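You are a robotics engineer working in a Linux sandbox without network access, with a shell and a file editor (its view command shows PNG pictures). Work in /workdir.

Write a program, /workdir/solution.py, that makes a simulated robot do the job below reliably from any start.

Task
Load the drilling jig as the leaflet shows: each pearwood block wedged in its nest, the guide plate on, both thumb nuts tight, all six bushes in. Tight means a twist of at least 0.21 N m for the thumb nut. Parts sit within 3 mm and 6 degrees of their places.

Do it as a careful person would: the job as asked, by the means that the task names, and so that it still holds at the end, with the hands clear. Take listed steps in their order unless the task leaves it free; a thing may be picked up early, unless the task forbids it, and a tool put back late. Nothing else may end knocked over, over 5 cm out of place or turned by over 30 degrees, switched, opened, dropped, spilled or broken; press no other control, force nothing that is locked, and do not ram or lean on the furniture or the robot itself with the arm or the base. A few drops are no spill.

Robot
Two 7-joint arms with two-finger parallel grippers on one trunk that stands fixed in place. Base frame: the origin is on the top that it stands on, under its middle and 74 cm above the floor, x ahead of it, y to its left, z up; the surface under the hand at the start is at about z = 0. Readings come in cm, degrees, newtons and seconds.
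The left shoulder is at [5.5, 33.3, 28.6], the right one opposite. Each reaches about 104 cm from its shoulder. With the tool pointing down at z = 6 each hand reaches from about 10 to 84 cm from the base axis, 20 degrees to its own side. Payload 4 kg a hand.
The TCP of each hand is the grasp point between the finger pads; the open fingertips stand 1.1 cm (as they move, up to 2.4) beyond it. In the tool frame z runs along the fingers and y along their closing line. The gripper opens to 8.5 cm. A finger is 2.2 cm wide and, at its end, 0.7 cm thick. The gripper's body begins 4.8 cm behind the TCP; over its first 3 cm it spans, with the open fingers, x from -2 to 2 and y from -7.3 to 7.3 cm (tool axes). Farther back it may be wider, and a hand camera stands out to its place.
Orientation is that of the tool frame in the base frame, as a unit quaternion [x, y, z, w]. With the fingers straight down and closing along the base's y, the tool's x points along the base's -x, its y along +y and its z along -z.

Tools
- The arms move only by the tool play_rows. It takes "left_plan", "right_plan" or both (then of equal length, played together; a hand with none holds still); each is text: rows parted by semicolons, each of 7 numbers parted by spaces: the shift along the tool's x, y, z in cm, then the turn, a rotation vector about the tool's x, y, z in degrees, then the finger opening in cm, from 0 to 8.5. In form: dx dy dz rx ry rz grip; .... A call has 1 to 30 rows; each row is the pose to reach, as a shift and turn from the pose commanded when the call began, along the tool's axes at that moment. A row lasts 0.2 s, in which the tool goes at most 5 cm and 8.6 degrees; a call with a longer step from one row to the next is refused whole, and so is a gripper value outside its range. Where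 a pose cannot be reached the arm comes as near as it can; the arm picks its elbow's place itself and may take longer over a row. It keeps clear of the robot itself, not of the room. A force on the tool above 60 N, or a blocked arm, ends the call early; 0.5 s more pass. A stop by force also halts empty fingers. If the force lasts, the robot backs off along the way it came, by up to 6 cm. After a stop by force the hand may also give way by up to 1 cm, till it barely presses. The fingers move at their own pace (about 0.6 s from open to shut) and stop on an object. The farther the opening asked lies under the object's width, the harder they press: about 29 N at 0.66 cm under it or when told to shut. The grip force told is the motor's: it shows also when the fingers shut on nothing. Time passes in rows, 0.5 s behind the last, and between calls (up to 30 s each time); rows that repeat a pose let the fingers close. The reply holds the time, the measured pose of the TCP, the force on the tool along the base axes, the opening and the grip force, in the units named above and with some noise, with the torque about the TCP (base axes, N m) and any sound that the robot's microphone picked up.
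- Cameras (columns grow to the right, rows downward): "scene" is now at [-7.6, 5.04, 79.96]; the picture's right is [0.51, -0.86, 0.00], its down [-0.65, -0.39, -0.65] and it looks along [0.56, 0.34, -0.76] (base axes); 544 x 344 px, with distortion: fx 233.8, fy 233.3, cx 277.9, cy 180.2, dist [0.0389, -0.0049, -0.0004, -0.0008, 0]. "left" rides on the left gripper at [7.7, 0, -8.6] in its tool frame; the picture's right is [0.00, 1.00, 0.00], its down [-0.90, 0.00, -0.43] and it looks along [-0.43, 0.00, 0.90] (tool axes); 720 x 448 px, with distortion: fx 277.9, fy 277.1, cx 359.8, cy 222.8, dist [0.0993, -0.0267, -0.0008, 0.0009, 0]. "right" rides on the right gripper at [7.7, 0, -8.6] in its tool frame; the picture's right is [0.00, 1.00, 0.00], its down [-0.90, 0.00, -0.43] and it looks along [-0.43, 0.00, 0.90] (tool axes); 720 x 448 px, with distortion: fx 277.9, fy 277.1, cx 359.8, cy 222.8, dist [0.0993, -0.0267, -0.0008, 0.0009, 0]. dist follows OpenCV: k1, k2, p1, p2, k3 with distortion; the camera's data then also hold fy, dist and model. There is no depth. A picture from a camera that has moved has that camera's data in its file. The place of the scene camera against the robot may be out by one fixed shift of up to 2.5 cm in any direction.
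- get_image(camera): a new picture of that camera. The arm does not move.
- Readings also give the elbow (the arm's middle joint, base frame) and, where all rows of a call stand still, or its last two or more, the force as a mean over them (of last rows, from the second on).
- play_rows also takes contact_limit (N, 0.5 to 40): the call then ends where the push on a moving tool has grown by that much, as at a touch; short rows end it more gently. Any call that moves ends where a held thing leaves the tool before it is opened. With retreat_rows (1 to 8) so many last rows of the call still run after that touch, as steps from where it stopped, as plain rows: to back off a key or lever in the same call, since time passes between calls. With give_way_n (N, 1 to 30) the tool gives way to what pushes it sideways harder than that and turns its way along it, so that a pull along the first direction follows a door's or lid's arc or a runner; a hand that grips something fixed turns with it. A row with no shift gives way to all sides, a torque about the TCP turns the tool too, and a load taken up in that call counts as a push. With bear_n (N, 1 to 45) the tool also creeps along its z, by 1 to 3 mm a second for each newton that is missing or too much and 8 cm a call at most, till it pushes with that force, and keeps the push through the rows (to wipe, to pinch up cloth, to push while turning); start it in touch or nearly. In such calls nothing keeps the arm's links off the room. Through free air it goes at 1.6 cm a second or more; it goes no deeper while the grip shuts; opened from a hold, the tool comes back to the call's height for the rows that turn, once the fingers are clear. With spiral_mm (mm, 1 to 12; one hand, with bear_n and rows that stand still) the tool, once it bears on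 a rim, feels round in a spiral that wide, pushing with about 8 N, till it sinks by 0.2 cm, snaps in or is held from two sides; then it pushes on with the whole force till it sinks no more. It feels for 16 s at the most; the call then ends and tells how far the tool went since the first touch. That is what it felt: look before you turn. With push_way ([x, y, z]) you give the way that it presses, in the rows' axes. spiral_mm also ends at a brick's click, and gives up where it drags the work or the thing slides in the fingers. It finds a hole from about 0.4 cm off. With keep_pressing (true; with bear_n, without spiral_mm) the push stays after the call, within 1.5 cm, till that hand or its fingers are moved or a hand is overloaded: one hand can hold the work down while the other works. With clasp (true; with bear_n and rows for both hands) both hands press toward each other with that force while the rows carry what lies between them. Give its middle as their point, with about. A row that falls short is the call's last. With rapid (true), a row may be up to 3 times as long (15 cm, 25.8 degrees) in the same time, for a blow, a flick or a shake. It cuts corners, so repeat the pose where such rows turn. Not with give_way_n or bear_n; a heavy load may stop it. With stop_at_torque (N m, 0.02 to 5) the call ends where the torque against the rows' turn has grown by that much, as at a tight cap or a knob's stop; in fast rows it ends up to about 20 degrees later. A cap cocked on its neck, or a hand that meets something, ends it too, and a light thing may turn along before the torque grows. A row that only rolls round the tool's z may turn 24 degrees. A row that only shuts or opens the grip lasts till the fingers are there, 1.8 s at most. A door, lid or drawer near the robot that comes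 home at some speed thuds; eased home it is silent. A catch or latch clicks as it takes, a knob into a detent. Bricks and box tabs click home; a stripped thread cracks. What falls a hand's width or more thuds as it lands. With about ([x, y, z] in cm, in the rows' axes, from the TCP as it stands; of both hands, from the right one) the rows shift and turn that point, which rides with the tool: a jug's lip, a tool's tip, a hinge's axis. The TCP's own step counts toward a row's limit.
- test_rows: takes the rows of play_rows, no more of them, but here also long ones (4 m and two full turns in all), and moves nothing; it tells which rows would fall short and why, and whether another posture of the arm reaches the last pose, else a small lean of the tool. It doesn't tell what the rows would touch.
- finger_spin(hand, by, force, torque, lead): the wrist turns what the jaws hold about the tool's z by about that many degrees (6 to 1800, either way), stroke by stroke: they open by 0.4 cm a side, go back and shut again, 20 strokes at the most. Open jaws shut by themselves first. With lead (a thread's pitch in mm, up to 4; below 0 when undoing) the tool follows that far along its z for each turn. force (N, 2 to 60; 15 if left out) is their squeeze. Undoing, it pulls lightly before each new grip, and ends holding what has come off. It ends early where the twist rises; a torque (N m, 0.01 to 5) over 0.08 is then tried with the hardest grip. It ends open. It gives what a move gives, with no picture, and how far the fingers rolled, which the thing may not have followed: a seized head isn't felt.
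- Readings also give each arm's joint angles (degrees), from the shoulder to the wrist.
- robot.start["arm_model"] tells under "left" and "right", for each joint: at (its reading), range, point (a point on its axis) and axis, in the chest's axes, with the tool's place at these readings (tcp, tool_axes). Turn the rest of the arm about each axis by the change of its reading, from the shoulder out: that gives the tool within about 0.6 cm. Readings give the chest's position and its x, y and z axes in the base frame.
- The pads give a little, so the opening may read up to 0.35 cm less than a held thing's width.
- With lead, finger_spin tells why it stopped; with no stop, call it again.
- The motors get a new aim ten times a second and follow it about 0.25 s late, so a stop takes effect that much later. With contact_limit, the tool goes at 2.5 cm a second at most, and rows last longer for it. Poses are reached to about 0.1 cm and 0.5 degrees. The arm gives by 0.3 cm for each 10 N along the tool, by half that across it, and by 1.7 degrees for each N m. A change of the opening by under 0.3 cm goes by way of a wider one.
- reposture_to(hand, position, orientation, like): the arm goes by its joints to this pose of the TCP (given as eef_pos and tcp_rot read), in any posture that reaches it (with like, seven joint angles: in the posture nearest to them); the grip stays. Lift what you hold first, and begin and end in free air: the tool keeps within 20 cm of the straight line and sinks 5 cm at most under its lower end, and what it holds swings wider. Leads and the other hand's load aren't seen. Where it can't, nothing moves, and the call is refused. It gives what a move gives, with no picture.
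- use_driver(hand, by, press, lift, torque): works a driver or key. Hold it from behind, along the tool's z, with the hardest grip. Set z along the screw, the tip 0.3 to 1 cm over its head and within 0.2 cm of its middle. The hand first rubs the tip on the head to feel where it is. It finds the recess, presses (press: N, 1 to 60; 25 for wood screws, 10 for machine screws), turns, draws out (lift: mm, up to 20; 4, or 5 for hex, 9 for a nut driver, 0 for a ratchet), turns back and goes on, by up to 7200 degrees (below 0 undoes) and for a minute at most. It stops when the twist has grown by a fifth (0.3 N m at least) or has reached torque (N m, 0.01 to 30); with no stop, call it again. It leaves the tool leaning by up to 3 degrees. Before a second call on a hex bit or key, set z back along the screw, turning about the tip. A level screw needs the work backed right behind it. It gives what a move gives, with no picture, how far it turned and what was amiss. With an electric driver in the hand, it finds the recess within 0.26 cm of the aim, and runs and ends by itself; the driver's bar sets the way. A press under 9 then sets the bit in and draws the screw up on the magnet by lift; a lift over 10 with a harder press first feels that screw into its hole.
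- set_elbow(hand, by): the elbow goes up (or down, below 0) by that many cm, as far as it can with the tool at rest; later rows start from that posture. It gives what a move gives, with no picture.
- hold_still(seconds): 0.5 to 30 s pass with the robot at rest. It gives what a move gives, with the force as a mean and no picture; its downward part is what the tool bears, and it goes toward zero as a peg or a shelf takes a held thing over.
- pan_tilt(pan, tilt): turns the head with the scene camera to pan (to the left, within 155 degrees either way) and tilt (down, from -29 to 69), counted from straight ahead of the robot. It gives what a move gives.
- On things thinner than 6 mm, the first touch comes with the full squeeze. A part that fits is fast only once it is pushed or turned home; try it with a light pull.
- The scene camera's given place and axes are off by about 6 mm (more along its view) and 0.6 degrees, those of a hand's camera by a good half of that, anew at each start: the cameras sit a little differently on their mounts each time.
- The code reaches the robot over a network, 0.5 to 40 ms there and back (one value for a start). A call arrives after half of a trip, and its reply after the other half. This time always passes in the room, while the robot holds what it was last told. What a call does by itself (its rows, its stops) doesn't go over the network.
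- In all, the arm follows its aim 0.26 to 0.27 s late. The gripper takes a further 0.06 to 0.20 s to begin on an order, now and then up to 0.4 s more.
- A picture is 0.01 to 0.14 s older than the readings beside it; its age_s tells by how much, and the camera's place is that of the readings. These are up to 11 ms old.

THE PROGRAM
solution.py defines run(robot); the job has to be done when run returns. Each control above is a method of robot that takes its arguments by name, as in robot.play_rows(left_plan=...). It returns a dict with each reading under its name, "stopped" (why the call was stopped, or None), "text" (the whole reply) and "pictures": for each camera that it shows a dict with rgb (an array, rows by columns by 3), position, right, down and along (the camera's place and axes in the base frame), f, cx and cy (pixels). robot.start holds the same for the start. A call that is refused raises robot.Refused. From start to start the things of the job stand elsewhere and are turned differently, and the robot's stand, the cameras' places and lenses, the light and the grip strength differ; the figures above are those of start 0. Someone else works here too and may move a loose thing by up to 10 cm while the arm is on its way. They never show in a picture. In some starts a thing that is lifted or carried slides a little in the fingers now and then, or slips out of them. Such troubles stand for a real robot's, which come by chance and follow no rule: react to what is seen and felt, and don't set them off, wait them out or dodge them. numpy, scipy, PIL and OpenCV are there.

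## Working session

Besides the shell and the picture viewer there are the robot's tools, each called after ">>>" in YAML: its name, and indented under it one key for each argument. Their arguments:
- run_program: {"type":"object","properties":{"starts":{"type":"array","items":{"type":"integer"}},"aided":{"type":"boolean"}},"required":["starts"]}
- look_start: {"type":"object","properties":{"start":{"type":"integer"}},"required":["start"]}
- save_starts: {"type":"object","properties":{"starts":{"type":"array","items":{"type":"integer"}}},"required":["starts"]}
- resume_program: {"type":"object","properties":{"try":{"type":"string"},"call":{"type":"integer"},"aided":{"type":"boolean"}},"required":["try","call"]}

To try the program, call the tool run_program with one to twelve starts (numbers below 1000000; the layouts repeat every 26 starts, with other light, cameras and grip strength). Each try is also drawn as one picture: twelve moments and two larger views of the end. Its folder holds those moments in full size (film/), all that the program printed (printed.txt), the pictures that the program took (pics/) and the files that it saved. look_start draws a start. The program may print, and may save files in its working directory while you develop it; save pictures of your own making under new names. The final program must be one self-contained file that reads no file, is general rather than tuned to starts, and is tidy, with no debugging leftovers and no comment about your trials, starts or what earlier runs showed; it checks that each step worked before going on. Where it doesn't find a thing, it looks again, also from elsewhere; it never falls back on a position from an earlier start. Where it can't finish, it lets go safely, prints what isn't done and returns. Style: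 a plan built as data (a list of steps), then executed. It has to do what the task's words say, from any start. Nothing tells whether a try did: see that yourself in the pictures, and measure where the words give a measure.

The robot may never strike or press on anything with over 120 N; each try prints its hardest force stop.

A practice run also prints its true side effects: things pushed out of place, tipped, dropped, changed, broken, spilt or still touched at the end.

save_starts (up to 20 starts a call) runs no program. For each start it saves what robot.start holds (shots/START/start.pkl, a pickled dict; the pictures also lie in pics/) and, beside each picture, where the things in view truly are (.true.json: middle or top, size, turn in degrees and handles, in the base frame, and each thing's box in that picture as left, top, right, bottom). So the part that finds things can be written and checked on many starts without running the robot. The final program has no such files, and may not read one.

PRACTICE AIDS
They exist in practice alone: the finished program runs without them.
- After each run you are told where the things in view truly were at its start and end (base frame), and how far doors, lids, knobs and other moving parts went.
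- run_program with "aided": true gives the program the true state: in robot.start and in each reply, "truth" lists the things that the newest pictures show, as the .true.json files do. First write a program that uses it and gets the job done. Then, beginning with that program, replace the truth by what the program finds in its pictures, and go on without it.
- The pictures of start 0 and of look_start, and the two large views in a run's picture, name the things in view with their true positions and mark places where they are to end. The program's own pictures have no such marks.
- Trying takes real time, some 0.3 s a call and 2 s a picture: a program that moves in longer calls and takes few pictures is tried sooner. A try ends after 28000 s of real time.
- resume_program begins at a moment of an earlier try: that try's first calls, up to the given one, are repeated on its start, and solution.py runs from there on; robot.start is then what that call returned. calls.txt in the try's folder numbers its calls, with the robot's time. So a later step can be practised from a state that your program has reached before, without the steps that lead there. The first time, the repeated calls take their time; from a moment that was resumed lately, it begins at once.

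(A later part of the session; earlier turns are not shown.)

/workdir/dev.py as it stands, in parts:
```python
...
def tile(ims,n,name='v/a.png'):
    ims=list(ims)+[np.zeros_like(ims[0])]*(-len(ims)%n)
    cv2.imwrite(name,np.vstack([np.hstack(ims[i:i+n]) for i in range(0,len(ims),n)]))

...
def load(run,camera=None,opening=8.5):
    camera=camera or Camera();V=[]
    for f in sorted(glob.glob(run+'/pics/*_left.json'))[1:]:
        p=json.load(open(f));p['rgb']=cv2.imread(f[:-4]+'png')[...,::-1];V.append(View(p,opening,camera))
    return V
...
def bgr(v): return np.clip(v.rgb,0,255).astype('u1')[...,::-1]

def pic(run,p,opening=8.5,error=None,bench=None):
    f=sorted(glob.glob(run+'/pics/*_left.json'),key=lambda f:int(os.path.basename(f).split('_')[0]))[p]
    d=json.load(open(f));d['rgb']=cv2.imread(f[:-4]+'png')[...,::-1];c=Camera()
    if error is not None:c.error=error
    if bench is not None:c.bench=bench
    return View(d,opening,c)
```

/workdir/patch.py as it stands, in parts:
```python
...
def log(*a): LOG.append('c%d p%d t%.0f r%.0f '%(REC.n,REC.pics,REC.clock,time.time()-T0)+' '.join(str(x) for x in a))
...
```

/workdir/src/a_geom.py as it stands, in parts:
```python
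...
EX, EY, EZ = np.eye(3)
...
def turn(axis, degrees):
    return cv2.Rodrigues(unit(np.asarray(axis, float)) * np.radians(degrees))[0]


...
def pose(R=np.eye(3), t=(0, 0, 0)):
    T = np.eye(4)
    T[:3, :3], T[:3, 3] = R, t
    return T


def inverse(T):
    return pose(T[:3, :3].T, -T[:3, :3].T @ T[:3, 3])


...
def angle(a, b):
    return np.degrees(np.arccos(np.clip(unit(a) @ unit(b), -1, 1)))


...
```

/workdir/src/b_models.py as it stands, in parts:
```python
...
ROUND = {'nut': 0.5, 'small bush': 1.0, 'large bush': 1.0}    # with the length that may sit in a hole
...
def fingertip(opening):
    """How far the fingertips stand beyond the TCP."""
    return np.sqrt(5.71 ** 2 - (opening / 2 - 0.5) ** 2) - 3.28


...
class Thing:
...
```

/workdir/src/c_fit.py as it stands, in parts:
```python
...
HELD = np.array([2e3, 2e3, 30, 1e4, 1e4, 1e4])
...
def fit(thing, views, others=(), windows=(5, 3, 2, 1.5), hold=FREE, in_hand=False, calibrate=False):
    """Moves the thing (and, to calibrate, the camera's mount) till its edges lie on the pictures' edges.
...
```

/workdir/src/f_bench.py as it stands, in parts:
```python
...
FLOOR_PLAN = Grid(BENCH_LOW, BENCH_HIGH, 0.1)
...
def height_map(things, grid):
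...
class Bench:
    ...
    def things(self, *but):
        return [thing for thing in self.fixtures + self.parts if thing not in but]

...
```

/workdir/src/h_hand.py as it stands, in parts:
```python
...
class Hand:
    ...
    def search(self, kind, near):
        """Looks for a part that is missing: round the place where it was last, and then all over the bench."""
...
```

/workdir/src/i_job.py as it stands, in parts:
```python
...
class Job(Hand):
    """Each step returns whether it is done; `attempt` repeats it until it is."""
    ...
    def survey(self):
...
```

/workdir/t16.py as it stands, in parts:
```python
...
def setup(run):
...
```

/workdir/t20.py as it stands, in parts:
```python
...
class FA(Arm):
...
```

```bash
cd /workdir; cat lg.py dev.py | head -80; ls runs | tail -20; python3 lg.py 023_start17 '== large bush 1' '== large bush 2' 60
```

```text
import sys,re
run=sys.argv[1];a=sys.argv[2] if len(sys.argv)>2 else '';b=sys.argv[3] if len(sys.argv)>3 else None;n=int(sys.argv[4]) if len(sys.argv)>4 else 60
on=False;out=[]
for l in open(f'/workdir/runs/{run}/log.txt'):
    if on and b and re.search(b,l): break
    if re.search(a,l): on=True
    if not on or re.search(r'load \[-?0.0, -?0.0, -?0.0\] \[-?0.0, -?0.0|picked|elbow|pull',l): continue
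    m=re.search(r'sits .* False .*? \[(.*?)\]',l)
    if m and max(abs(float(x)) for x in m.group(1).split(','))>1.5: continue
    l=re.sub(r' t\d+ r\d+','',l.rstrip(),count=1).replace(', ',',').replace("stopped in row","row").replace('(left hand): the force on the tool changed by as much as was asked','contact').replace("{'spiral_mm': 3}",'spiral').replace('; the commanded pose now lies on the row\'s line','')
    out.append(l[:150])
print('\n'.join(out[:n]))
import glob,pickle,sys,time,json
exec(''.join(open(f).read() for f in sorted(glob.glob('/workdir/src/[a-z]_*.py'))))
def draw(view,things,k=2,others=True,in_hand=False,crop=None):
    im=cv2.resize(np.clip(view.rgb,0,255).astype('u1')[...,::-1],None,fx=k,fy=k,interpolation=cv2.INTER_CUBIC)
    for t in things:
        p,_=view.edges(t,[o for o in things if o is not t] if others else [],in_hand)
        for u in view.project(carry(t.T,p)):
            cv2.circle(im,tuple(np.round(((u+.5)*k-.5)*8).astype(int)),8,(0,0,255) if t.kind not in('block','nut') else (0,255,0),-1,cv2.LINE_AA,3)
    if crop is not None:
        c,w=crop;u=((view.project(np.array(c,float))+.5)*k).astype(int);im=cv2.copyMakeBorder(im,w,w,w,w,0);u=np.clip(u,0,view.size*k-1);im=im[u[1]:u[1]+2*w,u[0]:u[0]+2*w]
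    return im
def tile(ims,n,name='v/a.png'):
    ims=list(ims)+[np.zeros_like(ims[0])]*(-len(ims)%n)
    cv2.imwrite(name,np.vstack([np.hstack(ims[i:i+n]) for i in range(0,len(ims),n)]))

import os
def load(run,camera=None,opening=8.5):
    camera=camera or Camera();V=[]
    for f in sorted(glob.glob(run+'/pics/*_left.json'))[1:]:
        p=json.load(open(f));p['rgb']=cv2.imread(f[:-4]+'png')[...,::-1];V.append(View(p,opening,camera))
    return V
def truth(run):
    out=[]
    for l in json.load(open(run+'/truth.json')):
        for t in l or []:
            if not any(t['name']==o['name'] and np.linalg.norm(np.subtract(t['centre'],o['centre']))<.5 for o in out): out.append(t)
    return out
def bgr(v): return np.clip(v.rgb,0,255).astype('u1')[...,::-1]

def pic(run,p,opening=8.5,error=None,bench=None):
    f=sorted(glob.glob(run+'/pics/*_left.json'),key=lambda f:int(os.path.basename(f).split('_')[0]))[p]
    d=json.load(open(f));d['rgb']=cv2.imread(f[:-4]+'png')[...,::-1];c=Camera()
    if error is not None:c.error=error
    if bench is not None:c.bench=bench
    return View(d,opening,c)
017_start16
017_start2
017_start21
017_start4
017_start5
017_start8
018_start5
019_start5
020_start4
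021_start8
022_start22
022_start9
023_start10
023_start17
023_start18
023_start20
023_start25
023_start6
023_start7
023_start9
c1014 p182 == large bush 1
c1033 p187 inspect large bush 5 [37.06,34.43,1.98] 0.42 err [-0.04,0.13,0.08] tilt 1/0
c1035 p187 grip large bush lean 1>0 w 3.0 4.2 held [-0.9,0.0,2.61] to [33.8,54.6,7.1]
c1053 p189 load [0.0,0.0,0.68] [0.0,0.0,0.0] err [-0.29,-0.23,-0.66] tilt 0/35
c1057 p189 sink [-0.01,-0.07,0.31]
c1059 p189 let go [-0.05,-0.12,0.27]
c1068 p191 sits large bush 1 True 0.3 170 [0.09,-0.06,-0.18] t6 err [0.08,0.02,-0.93] tilt 6/53
```

```bash
cd /workdir; cat runs/023_start7/printed.txt; grep -n "==\|  !" runs/023_start7/log.txt | tail -70 | cut -c1-160
```

```text
block 2: the block has moved
guide plate: the plate is not between the fingers as it should be
wedge 1 is not in its place
large bush 2: the large bush is not between the fingers as it should be
large bush 2: there is no room for the fingers round the large bush
large bush 2: there is no room for the fingers round the large bush
large bush 2: there is no room for the fingers round the large bush
large bush 2: there is no room for the fingers round the large bush
large bush 2: there is no room for the fingers round the large bush
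large bush 2: there is no room for the fingers round the large bush
large bush 2: there is no room for the fingers round the large bush
Stopped, since large bush 2 would not go. Not done: large bush 2, last check
calls 1222 pics 246 clock 1982 real 2226
26:c78 p31 t163 r376 == block 1
34:c116 p37 t210 r421 == block 2
37:c130 p40 t227 r437   ! pick_up the block has moved
38:c130 p40 t227 r437   ! install the block has moved
39:c131 p40 t228 r438 == block 2
52:c209 p58 t319 r527 == block 3
60:c249 p64 t362 r565 == block 4
68:c292 p70 t411 r611 == wedge 1
76:c341 p76 t469 r666 == wedge 2
84:c382 p82 t515 r709 == wedge 3
93:c428 p88 t568 r758 == wedge 4
101:c476 p94 t630 r822 == check
111:c495 p100 t654 r849 == guide plate
115:c523 p105 t693 r887   ! go the plate is not between the fingers as it should be
116:c523 p105 t693 r887   ! install the plate is not between the fingers as it should be
120:c556 p114 t732 r939 == guide plate
121:c556 p114 t732 r939 == check
129:c591 p124 t776 r983 == wedge 1
130:c591 p124 t776 r983 == check
152:c718 p149 t946 r1149 == thumb nut 1
164:c763 p155 t1185 r1360 == thumb nut 2
178:c810 p161 t1429 r1601 == small bush 1
187:c853 p167 t1488 r1664 == small bush 2
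196:c892 p173 t1538 r1724 == small bush 3
202:c924 p177 t1582 r1773 == small bush 3
211:c967 p183 t1639 r1846 == small bush 4
220:c1011 p189 t1698 r1927 == large bush 1
228:c1049 p195 t1743 r1980 == large bush 2
232:c1081 p201 t1788 r2024   ! go the large bush is not between the fingers as it should be
233:c1081 p201 t1788 r2024   ! install the large bush is not between the fingers as it should be
237:c1113 p211 t1829 r2071 == large bush 2
239:c1128 p216 t1847 r2091   ! install there is no room for the fingers round the large bush
240:c1129 p216 t1854 r2094 == large bush 2
242:c1144 p221 t1872 r2113   ! install there is no room for the fingers round the large bush
243:c1144 p221 t1872 r2113 == large bush 2
245:c1159 p226 t1892 r2134   ! install there is no room for the fingers round the large bush
246:c1159 p226 t1892 r2134 == large bush 2
248:c1174 p231 t1910 r2156   ! install there is no room for the fingers round the large bush
249:c1175 p231 t1917 r2161 == large bush 2
251:c1190 p236 t1936 r2181   ! install there is no room for the fingers round the large bush
252:c1191 p236 t1942 r2185 == large bush 2
254:c1206 p241 t1961 r2205   ! install there is no room for the fingers round the large bush
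255:c1206 p241 t1961 r2205 == large bush 2
257:c1221 p246 t1979 r2224   ! install there is no room for the fingers round the large bush
```

```bash
cd /workdir; python3 lg.py 023_start7 '== guide plate' '== thumb nut 1' 60; python3 lg.py 023_start7 '== large bush 2' 'xx' 16; ls runs/023_start7/pics | wc -l; sed -n 1,25p runs/023_start7/log.txt | cut -c1-130
```

```text
c495 p100 == guide plate
c511 p104 inspect plate 4 [22.23,46.0,1.73] 0.79 err [0.13,0.0,0.03] tilt 1/0
c513 p104 grip plate lean 10>10 w 3.8 5.0 held [0.0,0.0,1.97] to [33.9,46.0,6.5]
c523 p105   ! go the plate is not between the fingers as it should be
c523 p105   ! install the plate is not between the fingers as it should be
c524 p105 search plate [33.94299086 46.00642286 10.10104628]
c556 p114 inspect plate 4 [24.47,46.83,1.74] 0.76 err [0.07,0.03,0.04] tilt 2/180
c556 p114 found [24.47,46.83,1.74]
c556 p114 == guide plate
c556 p114 == check
c575 p120 sits block 1 True 0.72 259 [-0.05,0.0,0.08] t1 err [0.03,5.31,-0.87] tilt 89/0
c575 p120 sits block 2 True 0.77 274 [-0.03,0.06,0.05] t1 err [0.04,0.07,0.05] tilt 1/0
c575 p120 sits block 3 True 0.78 284 [-0.02,0.02,0.07] t1 err [0.15,0.03,0.07] tilt 1/0
c575 p120 sits block 4 True 0.72 275 [-0.03,0.01,0.07] t1 err [0.14,0.02,0.02] tilt 90/90
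c575 p120 sits wedge 1 False 0.65 282 [-0.26,0.0,0.08] t5 err [-0.16,5.21,-1.82] tilt 5/0
c583 p122 sits wedge 1 False 0.78 150 [-0.15,-0.01,0.07] t8 err [0.14,0.1,0.07] tilt 8/8
c591 p124 sits wedge 1 False 0.72 302 [-0.16,-0.04,0.05] t7 err [0.14,0.08,0.05] tilt 7/8
c591 p124 == wedge 1
c591 p124 == check
c609 p130 sits block 1 True 0.75 249 [-0.04,0.09,0.07] t2 err [0.04,0.1,0.02] tilt 92/90
c630 p135 inspect wedge 5 [30.21,54.47,3.66] 0.38 err [0.11,0.07,0.46] tilt 8/8
c630 p135 sits wedge 1 False 0.38 473 [-0.19,-0.04,0.46] t8 err [0.11,0.07,0.46] tilt 8/8
c632 p135 grip wedge lean 8>0 w 2.4 3.6 held [0.9,-0.0,3.37] to [30.4,54.5,3.2]
c651 p137 sink [0.02,-0.05,0.67]
c652 p137   press 6 spiral [29.37,54.43,7.01] [-3.6,1.7,6.9]  []
c655 p137 let go [-0.06,-0.0,0.43]
c667 p139 sits wedge 1 True 0.74 114 [-0.05,-0.01,0.01] t1 err [0.05,-0.0,0.01] tilt 1/0
c667 p139 sits wedge 2 True 0.66 322 [-0.01,0.04,0.09] t2 err [0.09,-0.05,0.09] tilt 2/0
c667 p139 sits wedge 3 True 0.67 303 [-0.03,-0.11,0.04] t1 err [0.06,-0.0,0.04] tilt 1/0
c667 p139 sits wedge 4 True 0.62 205 [-0.01,0.09,-0.0] t1 err [0.09,0.0,-0.0] tilt 1/0
c684 p143 inspect plate 4 [24.47,46.84,1.75] 0.77 err [0.07,0.04,0.05] tilt 3/180
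c686 p143 grip plate lean 10>10 w 3.8 4.2 held [-0.0,0.0,2.42] to [33.9,46.0,6.5]
c700 p145 sink [0.06,-0.01,0.08]
c702 p145 let go [0.06,-0.02,0.07]
c717 p149 sits guide plate True 0.73 1171 [0.02,-0.01,0.01] t2 err [0.07,0.0,0.06] tilt 2/180
c1049 p195 == large bush 2
c1069 p200 inspect large bush 5 [17.2,22.43,1.1] 0.4 err [0.1,0.03,0.0] tilt 0/0
c1071 p200 grip large bush lean 20>20 w 3.0 4.2 held [0.3,-0.0,2.1] to [45.0,10.0,1.1]
c1081 p201   ! go the large bush is not between the fingers as it should be
c1081 p201   ! install the large bush is not between the fingers as it should be
c1082 p201 search large bush [39.8961373  12.68113737  6.55828538]
c1112 p211 inspect large bush 5 [32.97,11.94,1.54] 0.36 err [0.17,0.14,0.24] tilt 65/69
c1112 p211 found [32.97,11.94,1.54]
c1113 p211 == large bush 2
c1128 p216 inspect large bush 5 [32.91,11.83,1.4] 0.35 err [0.11,0.03,0.1] tilt 69/69
c1128 p216   ! install there is no room for the fingers round the large bush
c1129 p216 == large bush 2
c1144 p221 inspect large bush 5 [32.9,11.83,1.4] 0.37 err [0.1,0.03,0.1] tilt 68/69
c1144 p221   ! install there is no room for the fingers round the large bush
c1144 p221 == large bush 2
c1159 p226 inspect large bush 5 [32.86,11.8,1.39] 0.38 err [0.06,-0.0,0.09] tilt 70/69
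498
c46 p22 t61 r64   elbow [-48.8, 18.7, -35.7, 117.3, 21.4, 33.8, -20.3]
c76 p31 t126 r361 mount [0.1, 0.13, -0.09] [-0.27, 0.11, 0.02] jig [33.85, 46.01, -0.0] -0.0
c76 p31 t126 r361   jig [33.9, 46.0, -0.0] t0 0.69
c76 p31 t126 r361   nut board [29.6, 21.0, 0.0] t0 0.71
c76 p31 t126 r361   slot board [26.6, 83.8, 0.0] t0 0.54
c76 p31 t126 r361   leaflet [51.3, 41.8, 0.0] t0 0.43
c76 p31 t126 r361   stand [22.2, 46.0, 1.8] t1 0.0
c76 p31 t126 r361   plate [22.2, 46.0, 1.8] t1 0.6
c76 p31 t126 r361   block [13.0, 45.6, 1.3] t0 0.68
c76 p31 t126 r361   block [41.8, 68.9, 2.3] t90 0.66
c76 p31 t126 r361   block [43.6, 53.8, 1.4] t0 0.63
c76 p31 t126 r361   block [23.2, 73.3, 2.3] t90 0.55
c76 p31 t126 r361   wedge [41.5, 83.4, 2.0] t0 0.58
c76 p31 t126 r361   wedge [21.5, 65.7, 2.0] t0 0.56
c76 p31 t126 r361   wedge [50.4, 86.3, 2.0] t0 0.56
c76 p31 t126 r361   wedge [27.2, 64.1, 2.0] t0 0.54
c76 p31 t126 r361   nut [37.2, 21.8, 2.8] t14 0.57
c76 p31 t126 r361   nut [29.8, 20.1, 2.6] t0 0.5
c76 p31 t126 r361   large bush [17.2, 22.4, 1.1] t0 0.52
c76 p31 t126 r361   large bush [29.9, 30.9, 1.9] t0 0.4
c76 p31 t126 r361   small bush [42.5, 44.5, 1.2] t2 0.55
c76 p31 t126 r361   small bush [17.4, 50.8, 1.1] t0 0.53
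c76 p31 t126 r361   small bush [42.5, 39.3, 1.1] t0 0.48
c76 p31 t126 r361   small bush [11.1, 39.9, 1.1] t0 0.46
c78 p31 t163 r376   elbow [-18.4, 16.4, -11.3, 134.3, 5.9, 29.7, -9.3]
```

```bash
cd /workdir; cat > t24.py <<'E'
from dev import *
ims=[bgr(pic('runs/023_start17',p)) for p in (187,188,189,190,191)]+[bgr(pic('runs/023_start7',p)) for p in (210,211,212)]
tile(ims,2)
E
python3 t24.py
```

```text
(no output)
```

View /workdir/v/a.png

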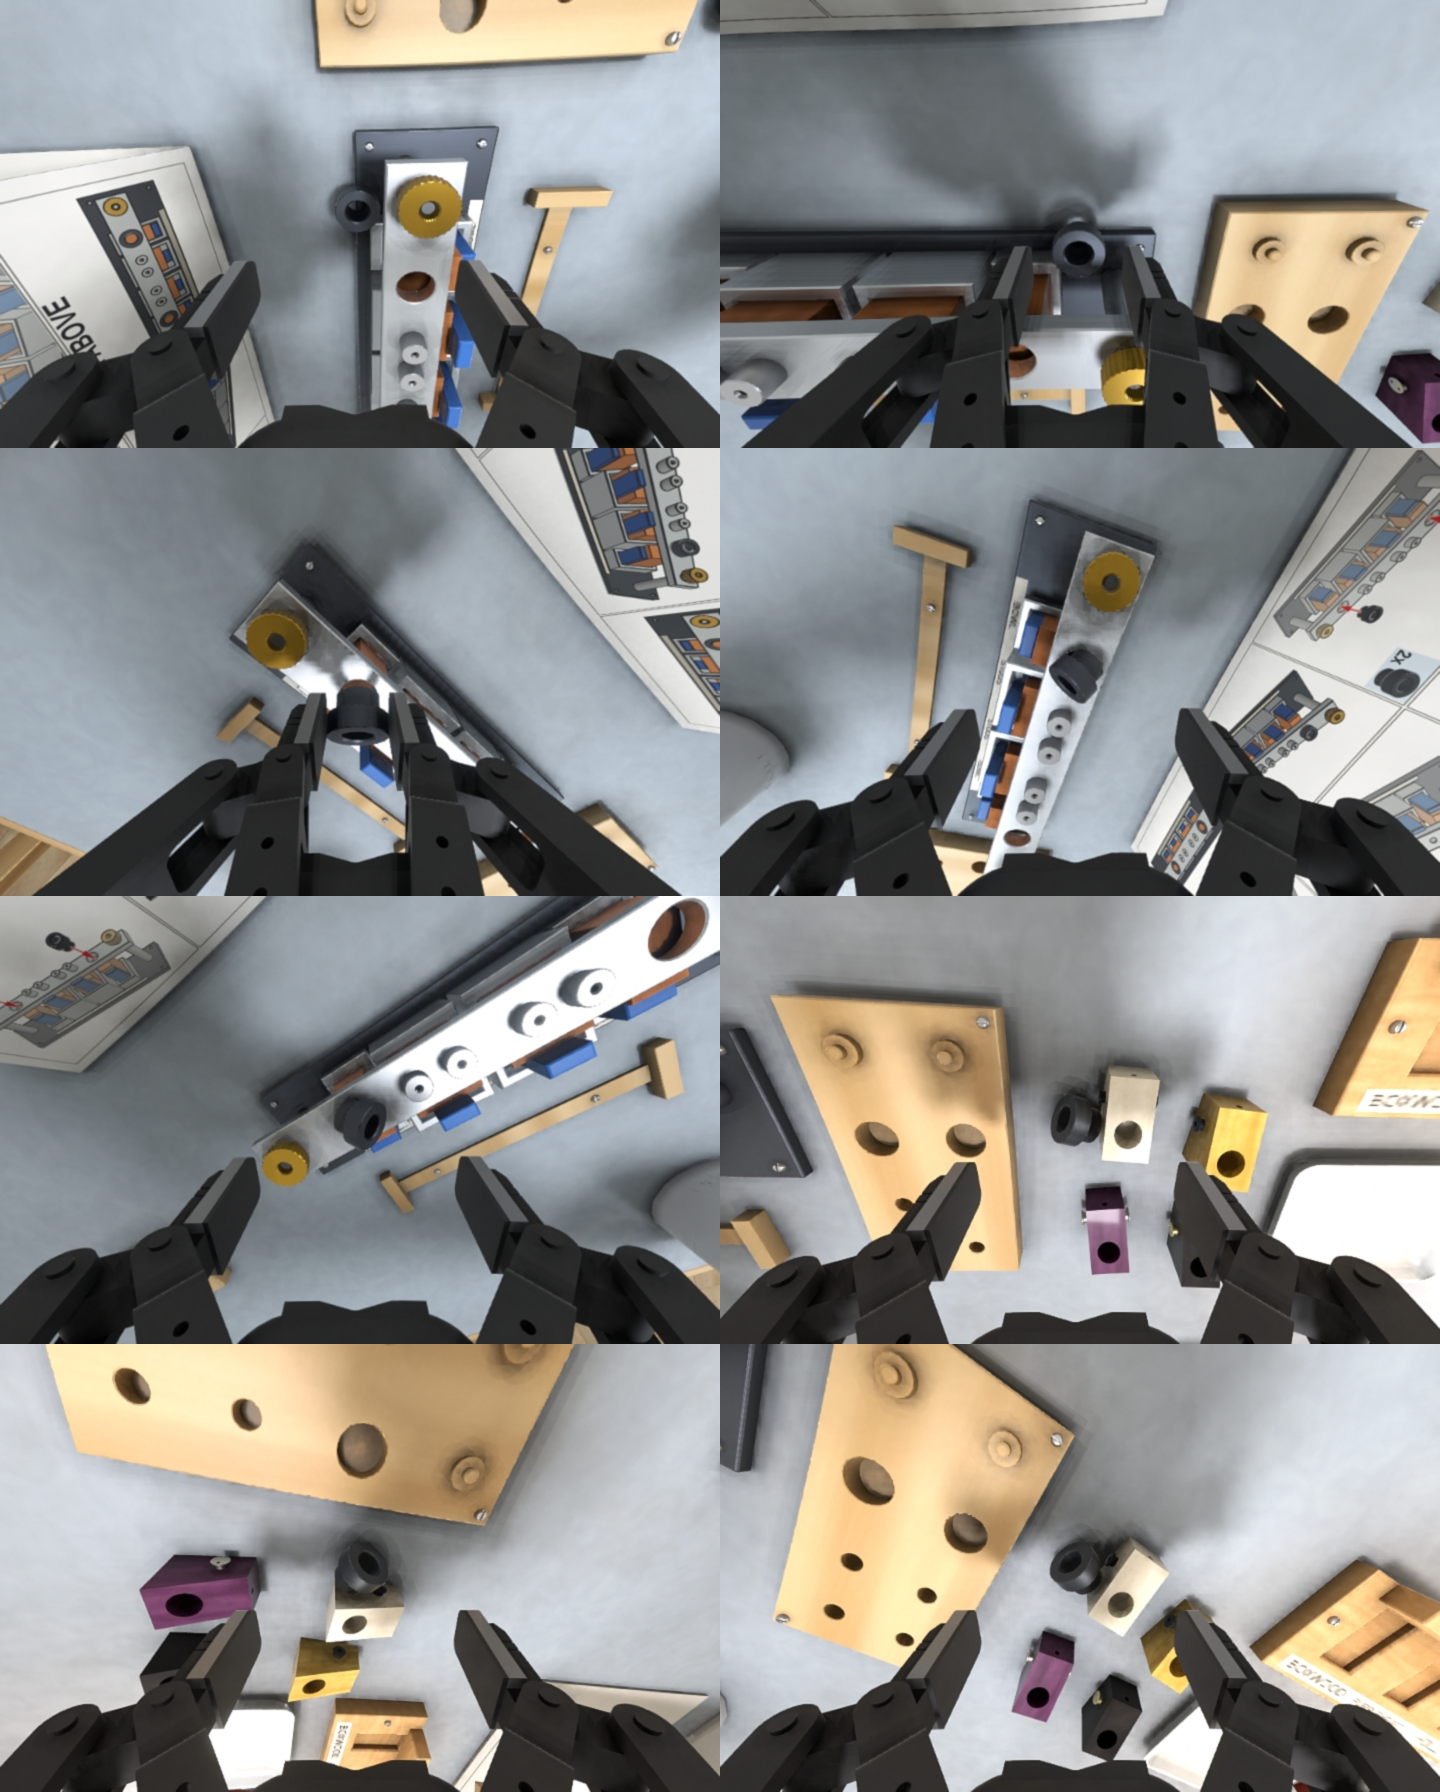

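```bash
cd /workdir; cat t23.py; cat t21.py; cat t14.py; cat sub.py
```

```text
from t16 import *
import resource
KIND={'pearwood block':'block','locking wedge':'wedge','small drill bush':'small bush','large drill bush':'large bush','thumb nut':'nut','guide plate':'plate'}
for run in sys.argv[1:]:
    b,views,close,tr=setup(run);t0=time.process_time()
    J=Job.__new__(Job);J.bench=b;J.arm=FA();J.arm.camera=views[0].camera;J.survey_views=lambda:views;it=iter([close[:3],close[3:6],close[6:]]);J.look_at=lambda *a,**k:next(it)
    J.survey();out=[]
    for p in b.parts:
        l=[t for t in tr if KIND.get(t['name'])==p.kind];e=min(np.linalg.norm(p.at-t['centre']) for t in l)
        if e>.45 or p.score<.28: out.append((p.kind,p.at.round(1).tolist(),round(float(p.score),2),round(float(e),1)))
    print(run[5:],len(b.parts),[(t.kind[:4],t.at[:2].round().tolist()) for t in b.fixtures[2:]],'plate %.2f'%b.loose('plate')[0].score,out,'%.0fs %dMB'%(time.process_time()-t0,resource.getrusage(resource.RUSAGE_SELF).ru_maxrss/1024),flush=True)
from t20 import *
def once(J,part,pl):
    t0=time.time();part.tries+=1
    try: J.take(part,[],pl.ups(),pl)
    except Mishap as m: print('  ',m)
    print('   %.0fs'%(time.time()-t0))
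for run,p,near in (('017_start5',94,(33,46,5)),('017_start2',122,(33,46,5)),('017_start4',160,(30,46,5)),('017_start21',98,(30,46,5))):
    b,V,tr=case(run,p);near=np.array(near,float);part=b.find_plate(Overview(V,near-28,near+28,[]))[0];b.parts.append(part);J=job(b);print(run,part.at.round(2));once(J,part,J.places[8])
b,V,tr=case('017_start11',106);J=job(b)
for pl in J.places[8:-1]:
    t=Thing(pl.kind,pl.poses(b.jig)[0]);t.place=pl;b.parts.append(t)
for kind,at in (('large bush',(40,64.7,1.5)),('large bush',(38.8,56,1.5)),('small bush',(38.1,55,.8)),('nut',(38.7,55,1.4))):
   for yaw in (0,35,90):
    part=Thing(kind,pose(turn(EZ,yaw)@turn(EX,90),at));b.parts.append(part);print(kind,at,yaw);once(J,part,J.places[-1]);b.parts.remove(part)
from dev import *
KIND={'pearwood block':'block','locking wedge':'wedge','small drill bush':'small bush','large drill bush':'large bush','thumb nut':'nut','guide plate':'plate'}
import collections
low=collections.defaultdict(list)
for run in sys.argv[1:]:
    L,H,S=pickle.load(open(run+'/rec.pkl','rb'));P=[r for n,k,r in L if n=='get_image']
    for p,kind,h,op,err,bench in H:
        v=pic(run,p,op,err,bench);start,closing=v.tool@h,v.tool[:3,1];fits=[]
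        for slide,pitch in itertools.product((0,.3,.6,.9),(0,-8,8,-18,18)):
            part=Thing(kind,raised(pose(turn(closing,pitch)@start[:3,:3],start[:3,3]),-slide))
            fits.append((fit(part,[v],(),(2.5,2,1.5),HELD,in_hand=True),slide,pitch,part.seen,part))
        b=max(fits,key=lambda f:f[0]);tr=[t for t in P[p-1].get('truth') or [] if KIND.get(t['name'])==kind]
        t=min(tr,key=lambda t:np.linalg.norm(start[:3,3]-t['centre'])) if tr else None
        low[kind].append(round(fits[0][0],2))
        e=start[:3,3]-t['centre'] if t else np.zeros(3)
        if b[0]>1.2*fits[0][0] or np.linalg.norm(e)>.3: print(run[-7:],p,kind,'nom %.2f n%d best %.2f'%(fits[0][0],fits[0][3],b[0]),b[1:4],'lean %.0f'%lean_of(v.tool),'true err',e.round(2),'tilt %.0f/%d'%(angle(start[:3,2],EZ),t['tilt'] if t else -1))
for k,v in low.items(): print(k,np.percentile(v,[0,10,50,90]),len(v))
def sub(f,a,b,n=1):
    f='/workdir/src/'+f if '/' not in f else f
    s=open(f).read(); assert a in s,(f,a); open(f,'w').write(s.replace(a,b,n))
```

```bash
cd /workdir; cat t16.py t20.py; cat > t25.py <<'E'
from t16 import *
def surveyed(run):
    f='/tmp/b_%s.pkl'%run[5:]
    b,views,close,tr=setup(run)
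    J=Job.__new__(Job);J.bench=b;J.arm=FA();J.arm.camera=views[0].camera;J.survey_views=lambda:views;it=iter([close[:3],close[3:6],close[6:]]);J.look_at=lambda *a,**k:next(it)
    J.survey();pickle.dump((b.clutter,[(t.kind,t.T) for t in b.fixtures],[(t.kind,t.T) for t in b.parts],views[0].camera.error,views[0].camera.bench),open(f,'wb'))
    return b
if __name__=='__main__':
  ims=[]
  for run in sys.argv[1:]:
    b=surveyed(run);h=height_map(b.things(),FLOOR_PLAN)
    im=np.dstack([np.clip(h*30+60*(h>0),0,255),np.clip(h*30,0,255),b.clutter*55]).astype('u1')[::-1,::-1]
    ims.append(cv2.resize(im,None,fx=.6,fy=.6,interpolation=cv2.INTER_AREA))
  tile(ims,2)
E
time python3 t25.py runs/023_start7 runs/023_start17 runs/023_start9 runs/023_start25
```

```text
from dev import *
class FA(Arm):
    def __init__(s): s.foot=np.array([6,33,0.]);s.shoulder=s.foot+28.6*EZ;s.shunned=[]
def setup(run):
    L,H,S=pickle.load(open(run+'/rec.pkl','rb'))
    cam=Camera();fs=sorted(glob.glob(run+'/pics/*_left.json'),key=lambda f:int(os.path.basename(f).split('_')[0]))[1:32];V=[]
    for f in fs:
        p=json.load(open(f));p['rgb']=cv2.imread(f[:-4]+'png')[...,::-1];V.append(View(p,8.5,cam))
    views,close=V[:22],V[22:]
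    b=Bench(np.array([*S['arm_model']['left']['point'][0][:2],0.]))
    cam.bench=np.median(np.vstack([view.rgb[20:240:8, 20:700:8].reshape(-1, 3) for view in views]), 0)
    tr=[]
    for name,kw,rep in [l for l in L if l[0]=='get_image'][:31]:
        for t in rep.get('truth') or []:
            if not any(t['name']==o['name'] and np.linalg.norm(np.subtract(t['centre'],o['centre']))<.5 for o in tr): tr.append(t)
    return b,views,close,tr
if __name__=='__main__':
    run='runs/'+sys.argv[1];b,views,close,tr=setup(run)
    b.find_jig(views);fit(b.jig, close + views[::3], [], (4, 3, 2, 1.5, 1.5, 1.5), ON_BENCH, calibrate=True)
    for v in views:v.update()
    ov=Overview(views+close[1::3],BENCH_LOW,BENCH_HIGH,KIT);b.fixtures=[b.foot,b.jig]
    for k,t in (('leaflet',30),('nut board',90),('slot board',90)):
        print(k,[(g.at.round(1).tolist(),round(bearing(g.T[:2,0])),round(g.score,2)) for g in b.best_fits(ov,k,8,turned=t)])
    for t in tr: print(t['name'],t['centre'],t.get('size'),t.get('turn'))
    m=ov.at(0.1);cv2.imwrite('v/a.png',np.clip(np.dstack([m[...,0],np.hypot(m[...,1],m[...,2])*2,m[...,0]*0])*255,0,255).astype('u1')[::-1,::-1].repeat(2,0).repeat(2,1))
from t18 import *
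class FA(Arm):
    def __init__(s): s.foot=np.array([6,33,0.]);s.shoulder=s.foot+28.6*EZ;s.shunned=[];s.T=s.stance(60,40,20,0,0);s.opening=8.5
    def reaches(s,p): return True
def job(b):
    J=Job.__new__(Job);J.arm=FA();J.places=list_places();J.bench=b;J.load=None
    def pu(part,g,v):
        a,c=part.T@inverse(g.held),g.target@inverse(g.held);J.g=g
        print('  pick',part.kind,'hand',a[:3,3].round(1),'closing',a[:3,1].round(2),'lean %.0f>%.0f'%(lean_of(a),lean_of(c)),'w %.1f %.1f'%(g.width,g.opening),g.held[:3,3].round(2),'to',g.target[:3,3].round(1),g.target[:3,2].round(1));J.p=part
    def sd(T): J.p.T=T
    J.pick_up=pu;J.set_down=sd;J.examine=lambda p:(setattr(p,'tries',p.tries+1),(p,[]))[1]
    return J
def solve(J,part,pl):
    for k in range(6):
        t0=time.time();part.tries+=1
        try: d=J.take(part,[],pl.ups(),pl)
        except Mishap as m: print('  ',m,'%.0fs'%(time.time()-t0));break
        print('   %.0fs'%(time.time()-t0))
        if d: break
if __name__=='__main__':
  for run,p,near in (('017_start5',94,(33,46,5)),('017_start4',160,(30,46,5))):
    b,V,tr=case(run,p);near=np.array(near,float);part=b.find_plate(Overview(V,near-28,near+28,[]))[0];b.parts.append(part);J=job(b);print(run);solve(J,part,J.places[8])
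  b,V,tr=case('017_start11',106);J=job(b)
  for pl in J.places[8:-1]:
    t=Thing(pl.kind,pl.poses(b.jig)[0]);t.place=pl;b.parts.append(t)
  for kind,at in (('large bush',(40,64.7,1.5)),('small bush',(44,51,.8)),('small bush',(38.2,55,.8))):
   for yaw in (0,30,90,150,200):
    part=Thing(kind,pose(turn(EZ,yaw)@turn(EX,90),at));b.parts.append(part);print(kind,at,yaw);solve(J,part,J.places[-1 if 'large' in kind else 11]);b.parts.remove(part)
real	3m49.401s
user	3m57.339s
sys	0m2.160s
```

View /workdir/v/a.png

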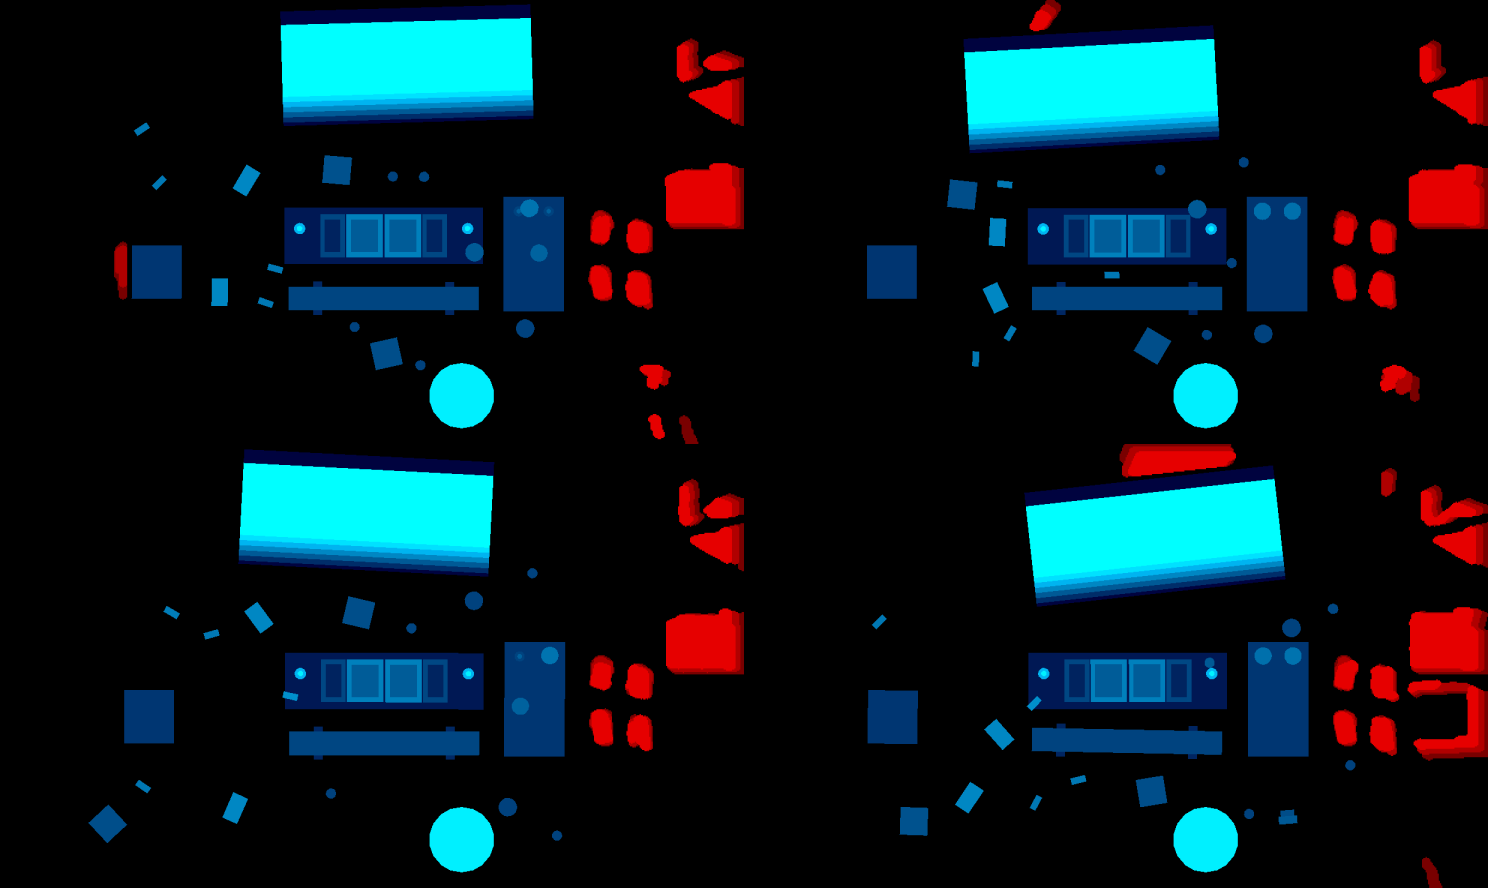

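```bash
cd /workdir; cat > t26.py <<'E'
import glob,re,collections,numpy as np
D=collections.defaultdict(list)
for f in sorted(glob.glob('runs/0[12]*/log.txt')):
    if int(f[5:8])<14: continue
    for l in open(f):
        m=re.search(r'p(\d+) .* sits (\D+?) ?\d? True ([\d.]+) (\d+) (\[.*?\]) t(\d+) err (\[.*?\]) tilt (\d+)/(\d+)',l)
        if m: D[m.group(2)].append((float(m.group(3)),f[5:-8],m.group(1),int(m.group(4)),m.group(5),m.group(7),m.group(9)))
for k,v in D.items():
    v.sort();print(k,len(v),np.percentile([x[0] for x in v],[1,5,50]).round(2))
    for x in v[:6]: print('   ',x)
E
python3 t26.py
```

```text
block 189 [0.48 0.59 0.71]
    (0.46, '019_start5', '185', 305, '[-0.07, 0.07, 0.07]', '[-0.08, 0.1, 0.07]', '0')
    (0.47, '023_start20', '66', 374, '[-0.11, -0.03, 0.0]', '[-0.1, -0.04, -0.05]', '90')
    (0.48, '019_start5', '152', 299, '[-0.05, 0.05, 0.12]', '[-0.05, 0.08, 0.12]', '0')
    (0.48, '019_start5', '274', 318, '[-0.02, 0.02, 0.05]', '[-0.02, 0.05, 0.05]', '0')
    (0.5, '019_start5', '99', 289, '[-0.12, 0.04, 0.09]', '[-0.03, 0.07, 0.09]', '0')
    (0.51, '019_start5', '246', 303, '[-0.05, 0.04, 0.06]', '[-0.05, 0.06, 0.06]', '0')
wedge 169 [0.55 0.57 0.66]
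    (0.53, '017_start4', '135', 169, '[0.01, 0.05, 0.03]', '[0.13, -0.07, 0.03]', '0')
    (0.54, '017_start2', '103', 241, '[-0.05, 0.03, -0.04]', '[-0.09, -0.0, -0.04]', '0')
    (0.55, '023_start6', '67', 187, '[0.03, -0.02, 0.02]', '[0.01, 0.05, 0.02]', '0')
    (0.56, '019_start5', '41', 179, '[0.03, 0.1, -0.03]', '[0.04, 0.13, -0.03]', '0')
    (0.56, '020_start4', '37', 314, '[-0.05, 0.05, -0.01]', '[0.07, -0.06, -0.01]', '0')
    (0.56, '023_start25', '81', 176, '[-0.03, -0.08, 0.02]', '[-0.1, -0.01, 0.02]', '0')
guide plate 17 [0.66 0.67 0.73]
    (0.66, '020_start4', '59', 1160, '[0.07, 0.01, -0.02]', '[0.15, -0.01, 0.03]', '180')
    (0.67, '016_start13', '131', 1176, '[-0.06, 0.01, 0.08]', '[-0.07, 0.06, 0.13]', '0')
    (0.69, '023_start10', '120', 1142, '[-0.05, -0.06, -0.02]', '[0.02, 0.04, 0.03]', '0')
    (0.69, '023_start6', '95', 1178, '[-0.06, -0.02, 0.08]', '[-0.03, 0.05, 0.13]', '0')
    (0.71, '017_start11', '139', 1044, '[0.04, 0.01, 0.04]', '[0.06, -0.12, 0.09]', '0')
    (0.72, '017_start16', '129', 1049, '[-0.0, 0.03, 0.03]', '[-0.13, -0.03, 0.08]', '0')
thumb nut 31 [0.52 0.6  0.73]
    (0.51, '016_start0', '137', 361, '[0.04, -0.01, 0.03]', '[7.93, 35.81, 5.2]', '0')
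    (0.53, '023_start9', '149', 335, '[0.01, -0.02, 0.03]', '[-0.11, -0.13, 0.1]', '0')
    (0.66, '023_start9', '129', 180, '[-0.04, 0.02, 0.01]', '[-0.14, -0.09, 0.08]', '0')
    (0.67, '023_start6', '111', 179, '[0.03, -0.06, 0.09]', '[-0.04, 0.01, 0.16]', '0')
    (0.67, '023_start9', '153', 180, '[0.03, -0.02, 0.03]', '[-0.1, -0.13, 0.1]', '0')
    (0.71, '016_start13', '137', 180, '[-0.01, -0.03, -0.07]', '[-0.11, 0.03, 0.0]', '0')
small bush 103 [0.52 0.54 0.66]
    (0.48, '016_start13', '251', 175, '[-0.05, 0.02, -0.03]', '[-0.05, 0.03, 0.02]', '0')
    (0.52, '016_start13', '174', 88, '[0.02, 0.07, -0.01]', '[-0.09, 0.17, 0.04]', '0')
    (0.52, '023_start10', '187', 177, '[-0.0, -0.02, -0.01]', '[0.07, 0.04, 0.04]', '0')
    (0.52, '023_start6', '117', 88, '[0.0, 0.0, 0.03]', '[-0.06, 0.12, 0.08]', '0')
    (0.54, '023_start6', '162', 158, '[-0.06, 0.01, 0.01]', '[-0.03, 0.13, 0.06]', '0')
    (0.54, '023_start6', '162', 176, '[-0.0, -0.03, 0.01]', '[-0.07, 0.09, 0.06]', '0')
large bush 50 [0.3  0.54 0.66]
    (0.3, '023_start17', '191', 170, '[0.09, -0.06, -0.18]', '[0.08, 0.02, -0.93]', '53')
    (0.31, '023_start17', '209', 194, '[0.11, 0.0, -0.08]', '[0.1, 0.08, -0.83]', '53')
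    (0.54, '023_start6', '162', 254, '[0.05, 0.06, -0.01]', '[-0.02, 0.13, 0.04]', '0')
    (0.55, '023_start10', '187', 344, '[-0.0, -0.05, -0.03]', '[0.07, 0.05, 0.02]', '0')
    (0.56, '016_start13', '232', 171, '[-0.01, 0.11, -0.06]', '[-0.01, 0.16, -0.01]', '0')
    (0.56, '023_start10', '172', 174, '[-0.01, -0.02, -0.07]', '[0.07, 0.08, -0.02]', '0')
```

```bash
cd /workdir; cat > t27.py <<'E'
from dev import *
KIND={'pearwood block':'block','locking wedge':'wedge','small drill bush':'small bush','large drill bush':'large bush','thumb nut':'nut','guide plate':'plate'}
out=[]
for run in sys.argv[1:]:
    try: L,H,S=pickle.load(open(run+'/rec.pkl','rb'))
    except Exception: continue
    P=[r for n,k,r in L if n=='get_image']
    for p,kind,h,op,err,bench in H:
        v=pic(run,p,op,err,bench);fits=[]
        down=-v.tool[2,:3]
        pivot=(h[:3,3]+0.5*h[:3,2]) if kind in ROUND else np.array([np.clip(h[0,3],-.5,.5),0,fingertip(op)-.7])
        for slide,pitch in itertools.product((0,.3,.6,.9),(0,-8,8,-18,18,-32,32,-48,48)):
            R=turn(EY,pitch);part=Thing(kind,v.tool@pose(R,pivot-R@pivot+slide*down)@h)
            fits.append((fit(part,[v],(),(2.5,2,1.5),HELD,in_hand=True),slide,pitch,part.seen,inverse(v.tool)@part.T))
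        tr=[t for t in P[p-1].get('truth') or [] if KIND.get(t['name'])==kind]
        t=min(tr,key=lambda t:np.linalg.norm((v.tool@h)[:3,3]-t['centre'])) if tr else None
        out.append((run,p,kind,h,v.tool,fits,t))
pickle.dump(out,open('/tmp/held.pkl','wb'))
E
time python3 t27.py runs/016_* runs/017_* runs/022_* runs/023_*
cat > t28.py <<'E'
from dev import *
O=pickle.load(open('/tmp/held.pkl','rb'));print(len(O))
for run,p,kind,h,tool,fits,t in O:
    b=max(fits,key=lambda f:f[0]*(0.55 if f[2] else 0.8 if f[1] else 1));raw=max(fits,key=lambda f:f[0]);
    if t is None: continue
    e0=(tool@h)[:3,3]-t['centre'];t0=angle((tool@h)[:3,2],EZ)
    if np.linalg.norm(e0)>2: continue
    if b[2] or b[1] or np.linalg.norm(e0)>.33 or abs(t0-t['tilt'])>6 or raw[0]>1.25*fits[0][0]:
        f=lambda b:'%.2f s%.1f p%d n%d e%.2f t%.0f'%(*b[:4],np.linalg.norm((tool@b[4])[:3,3]-t['centre']),angle((tool@b[4])[:3,2],EZ))
        print(run[5:],p,kind,'nom %.2f e%.2f t%.0f/%d'%(fits[0][0],np.linalg.norm(e0),t0,t['tilt']),'| pick',f(b),'| raw',f(raw) if raw is not b else '')
E
python3 t28.py
```

```text
427
016_start1 122 small bush nom 0.34 e0.18 t90/90 | pick 0.34 s0.0 p0 n80 e0.19 t90 | raw 0.49 s0.0 p8 n79 e0.17 t98
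016_start13 165 small bush nom 0.27 e0.21 t0/13 | pick 0.27 s0.0 p0 n72 e0.21 t0 | raw 0.36 s0.0 p-32 n72 e0.21 t32
016_start13 203 small bush nom 0.28 e0.13 t0/1 | pick 0.28 s0.0 p0 n72 e0.14 t0 | raw 0.35 s0.6 p-48 n63 e0.62 t48
016_start19 148 small bush nom 0.32 e0.15 t90/90 | pick 0.32 s0.0 p0 n78 e0.17 t90 | raw 0.43 s0.0 p8 n78 e0.15 t98
016_start19 188 small bush nom 0.36 e0.05 t90/90 | pick 0.36 s0.0 p0 n74 e0.06 t90 | raw 0.45 s0.6 p-32 n66 e0.27 t122
017_start11 57 block nom 0.66 e0.35 t0/0 | pick 0.66 s0.0 p0 n93 e0.16 t0 | raw 0.71 s0.3 p0 n93 e0.15 t0
017_start11 69 block nom 0.56 e0.65 t90/90 | pick 0.73 s0.6 p0 n89 e0.15 t90 | raw 
017_start11 135 plate nom 0.53 e0.30 t0/0 | pick 0.70 s0.3 p0 n147 e0.15 t1 | raw 
017_start11 185 small bush nom 0.36 e0.26 t90/88 | pick 0.36 s0.0 p0 n74 e0.20 t90 | raw 0.46 s0.0 p8 n72 e0.12 t82
017_start11 199 small bush nom 0.23 e0.28 t90/77 | pick 0.30 s0.6 p0 n76 e0.38 t90 | raw 0.42 s0.3 p18 n72 e0.12 t72
017_start11 254 small bush nom 0.35 e0.18 t90/90 | pick 0.35 s0.0 p0 n80 e0.18 t90 | raw 0.53 s0.0 p8 n80 e0.18 t98
017_start11 261 small bush nom 0.35 e0.08 t90/90 | pick 0.35 s0.0 p0 n80 e0.11 t90 | raw 0.54 s0.0 p8 n80 e0.12 t98
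017_start11 318 small bush nom 0.42 e0.14 t0/2 | pick 0.42 s0.0 p0 n72 e0.12 t0 | raw 0.52 s0.0 p8 n66 e0.18 t8
017_start11 396 small bush nom 0.37 e0.14 t90/90 | pick 0.37 s0.0 p0 n80 e0.13 t90 | raw 0.53 s0.0 p8 n80 e0.13 t98
017_start11 419 small bush nom 0.31 e0.12 t90/90 | pick 0.31 s0.0 p0 n76 e0.07 t90 | raw 0.42 s0.3 p18 n72 e0.36 t72
017_start11 544 large bush nom 0.12 e0.74 t0/51 | pick 0.62 s0.6 p48 n119 e0.44 t50 | raw 
017_start11 545 large bush nom 0.13 e0.50 t1/40 | pick 0.40 s0.6 p48 n117 e0.23 t49 | raw 
017_start11 546 large bush nom 0.11 e0.54 t0/40 | pick 0.40 s0.3 p48 n112 e0.25 t48 | raw 
017_start11 574 large bush nom 0.35 e0.22 t90/90 | pick 0.35 s0.0 p0 n142 e0.19 t91 | raw 0.46 s0.3 p8 n142 e0.18 t97
017_start16 91 wedge nom 0.45 e0.13 t0/0 | pick 0.45 s0.0 p0 n56 e0.10 t1 | raw 0.58 s0.3 p-18 n34 e0.63 t18
017_start4 139 wedge nom 0.37 e0.16 t90/89 | pick 0.37 s0.0 p0 n97 e0.09 t90 | raw 0.49 s0.6 p-48 n71 e0.47 t138
017_start5 71 wedge nom 0.53 e0.06 t0/1 | pick 0.53 s0.0 p0 n94 e0.07 t1 | raw 0.68 s0.6 p-8 n93 e0.59 t8
017_start5 77 wedge nom 0.47 e0.16 t0/0 | pick 0.68 s0.3 p0 n57 e0.22 t0 | raw 
023_start10 164 small bush nom 0.38 e0.11 t0/5 | pick 0.38 s0.0 p0 n72 e0.10 t1 | raw 0.53 s0.0 p-8 n69 e0.13 t8
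023_start17 150 small bush nom 0.23 e0.31 t90/109 | pick 0.29 s0.3 p0 n78 e0.15 t90 | raw 0.31 s0.0 p32 n58 e0.50 t122
023_start17 189 large bush nom 0.16 e0.37 t0/35 | pick 0.30 s0.6 p0 n120 e0.75 t0 | raw 0.41 s0.0 p32 n137 e0.14 t32
023_start18 152 small bush nom 0.32 e0.10 t90/90 | pick 0.32 s0.0 p0 n80 e0.10 t90 | raw 0.53 s0.0 p8 n80 e0.11 t98
023_start20 39 block nom 0.50 e0.56 t90/90 | pick 0.70 s0.6 p0 n89 e0.11 t90 | raw 
023_start20 45 block nom 0.43 e0.51 t0/1 | pick 0.68 s0.6 p0 n93 e0.15 t0 | raw 
023_start25 73 wedge nom 0.49 e0.12 t0/1 | pick 0.49 s0.0 p0 n92 e0.17 t0 | raw 0.64 s0.6 p-8 n93 e0.40 t8
023_start7 137 wedge nom 0.60 e0.48 t0/1 | pick 0.60 s0.0 p0 n98 e0.31 t1 | raw 0.70 s0.6 p0 n98 e0.14 t1
023_start7 145 plate nom 0.67 e0.16 t0/176 | pick 0.67 s0.0 p0 n168 e0.14 t0 | raw 
real	2m1.149s
user	2m0.116s
sys	0m0.510s
```

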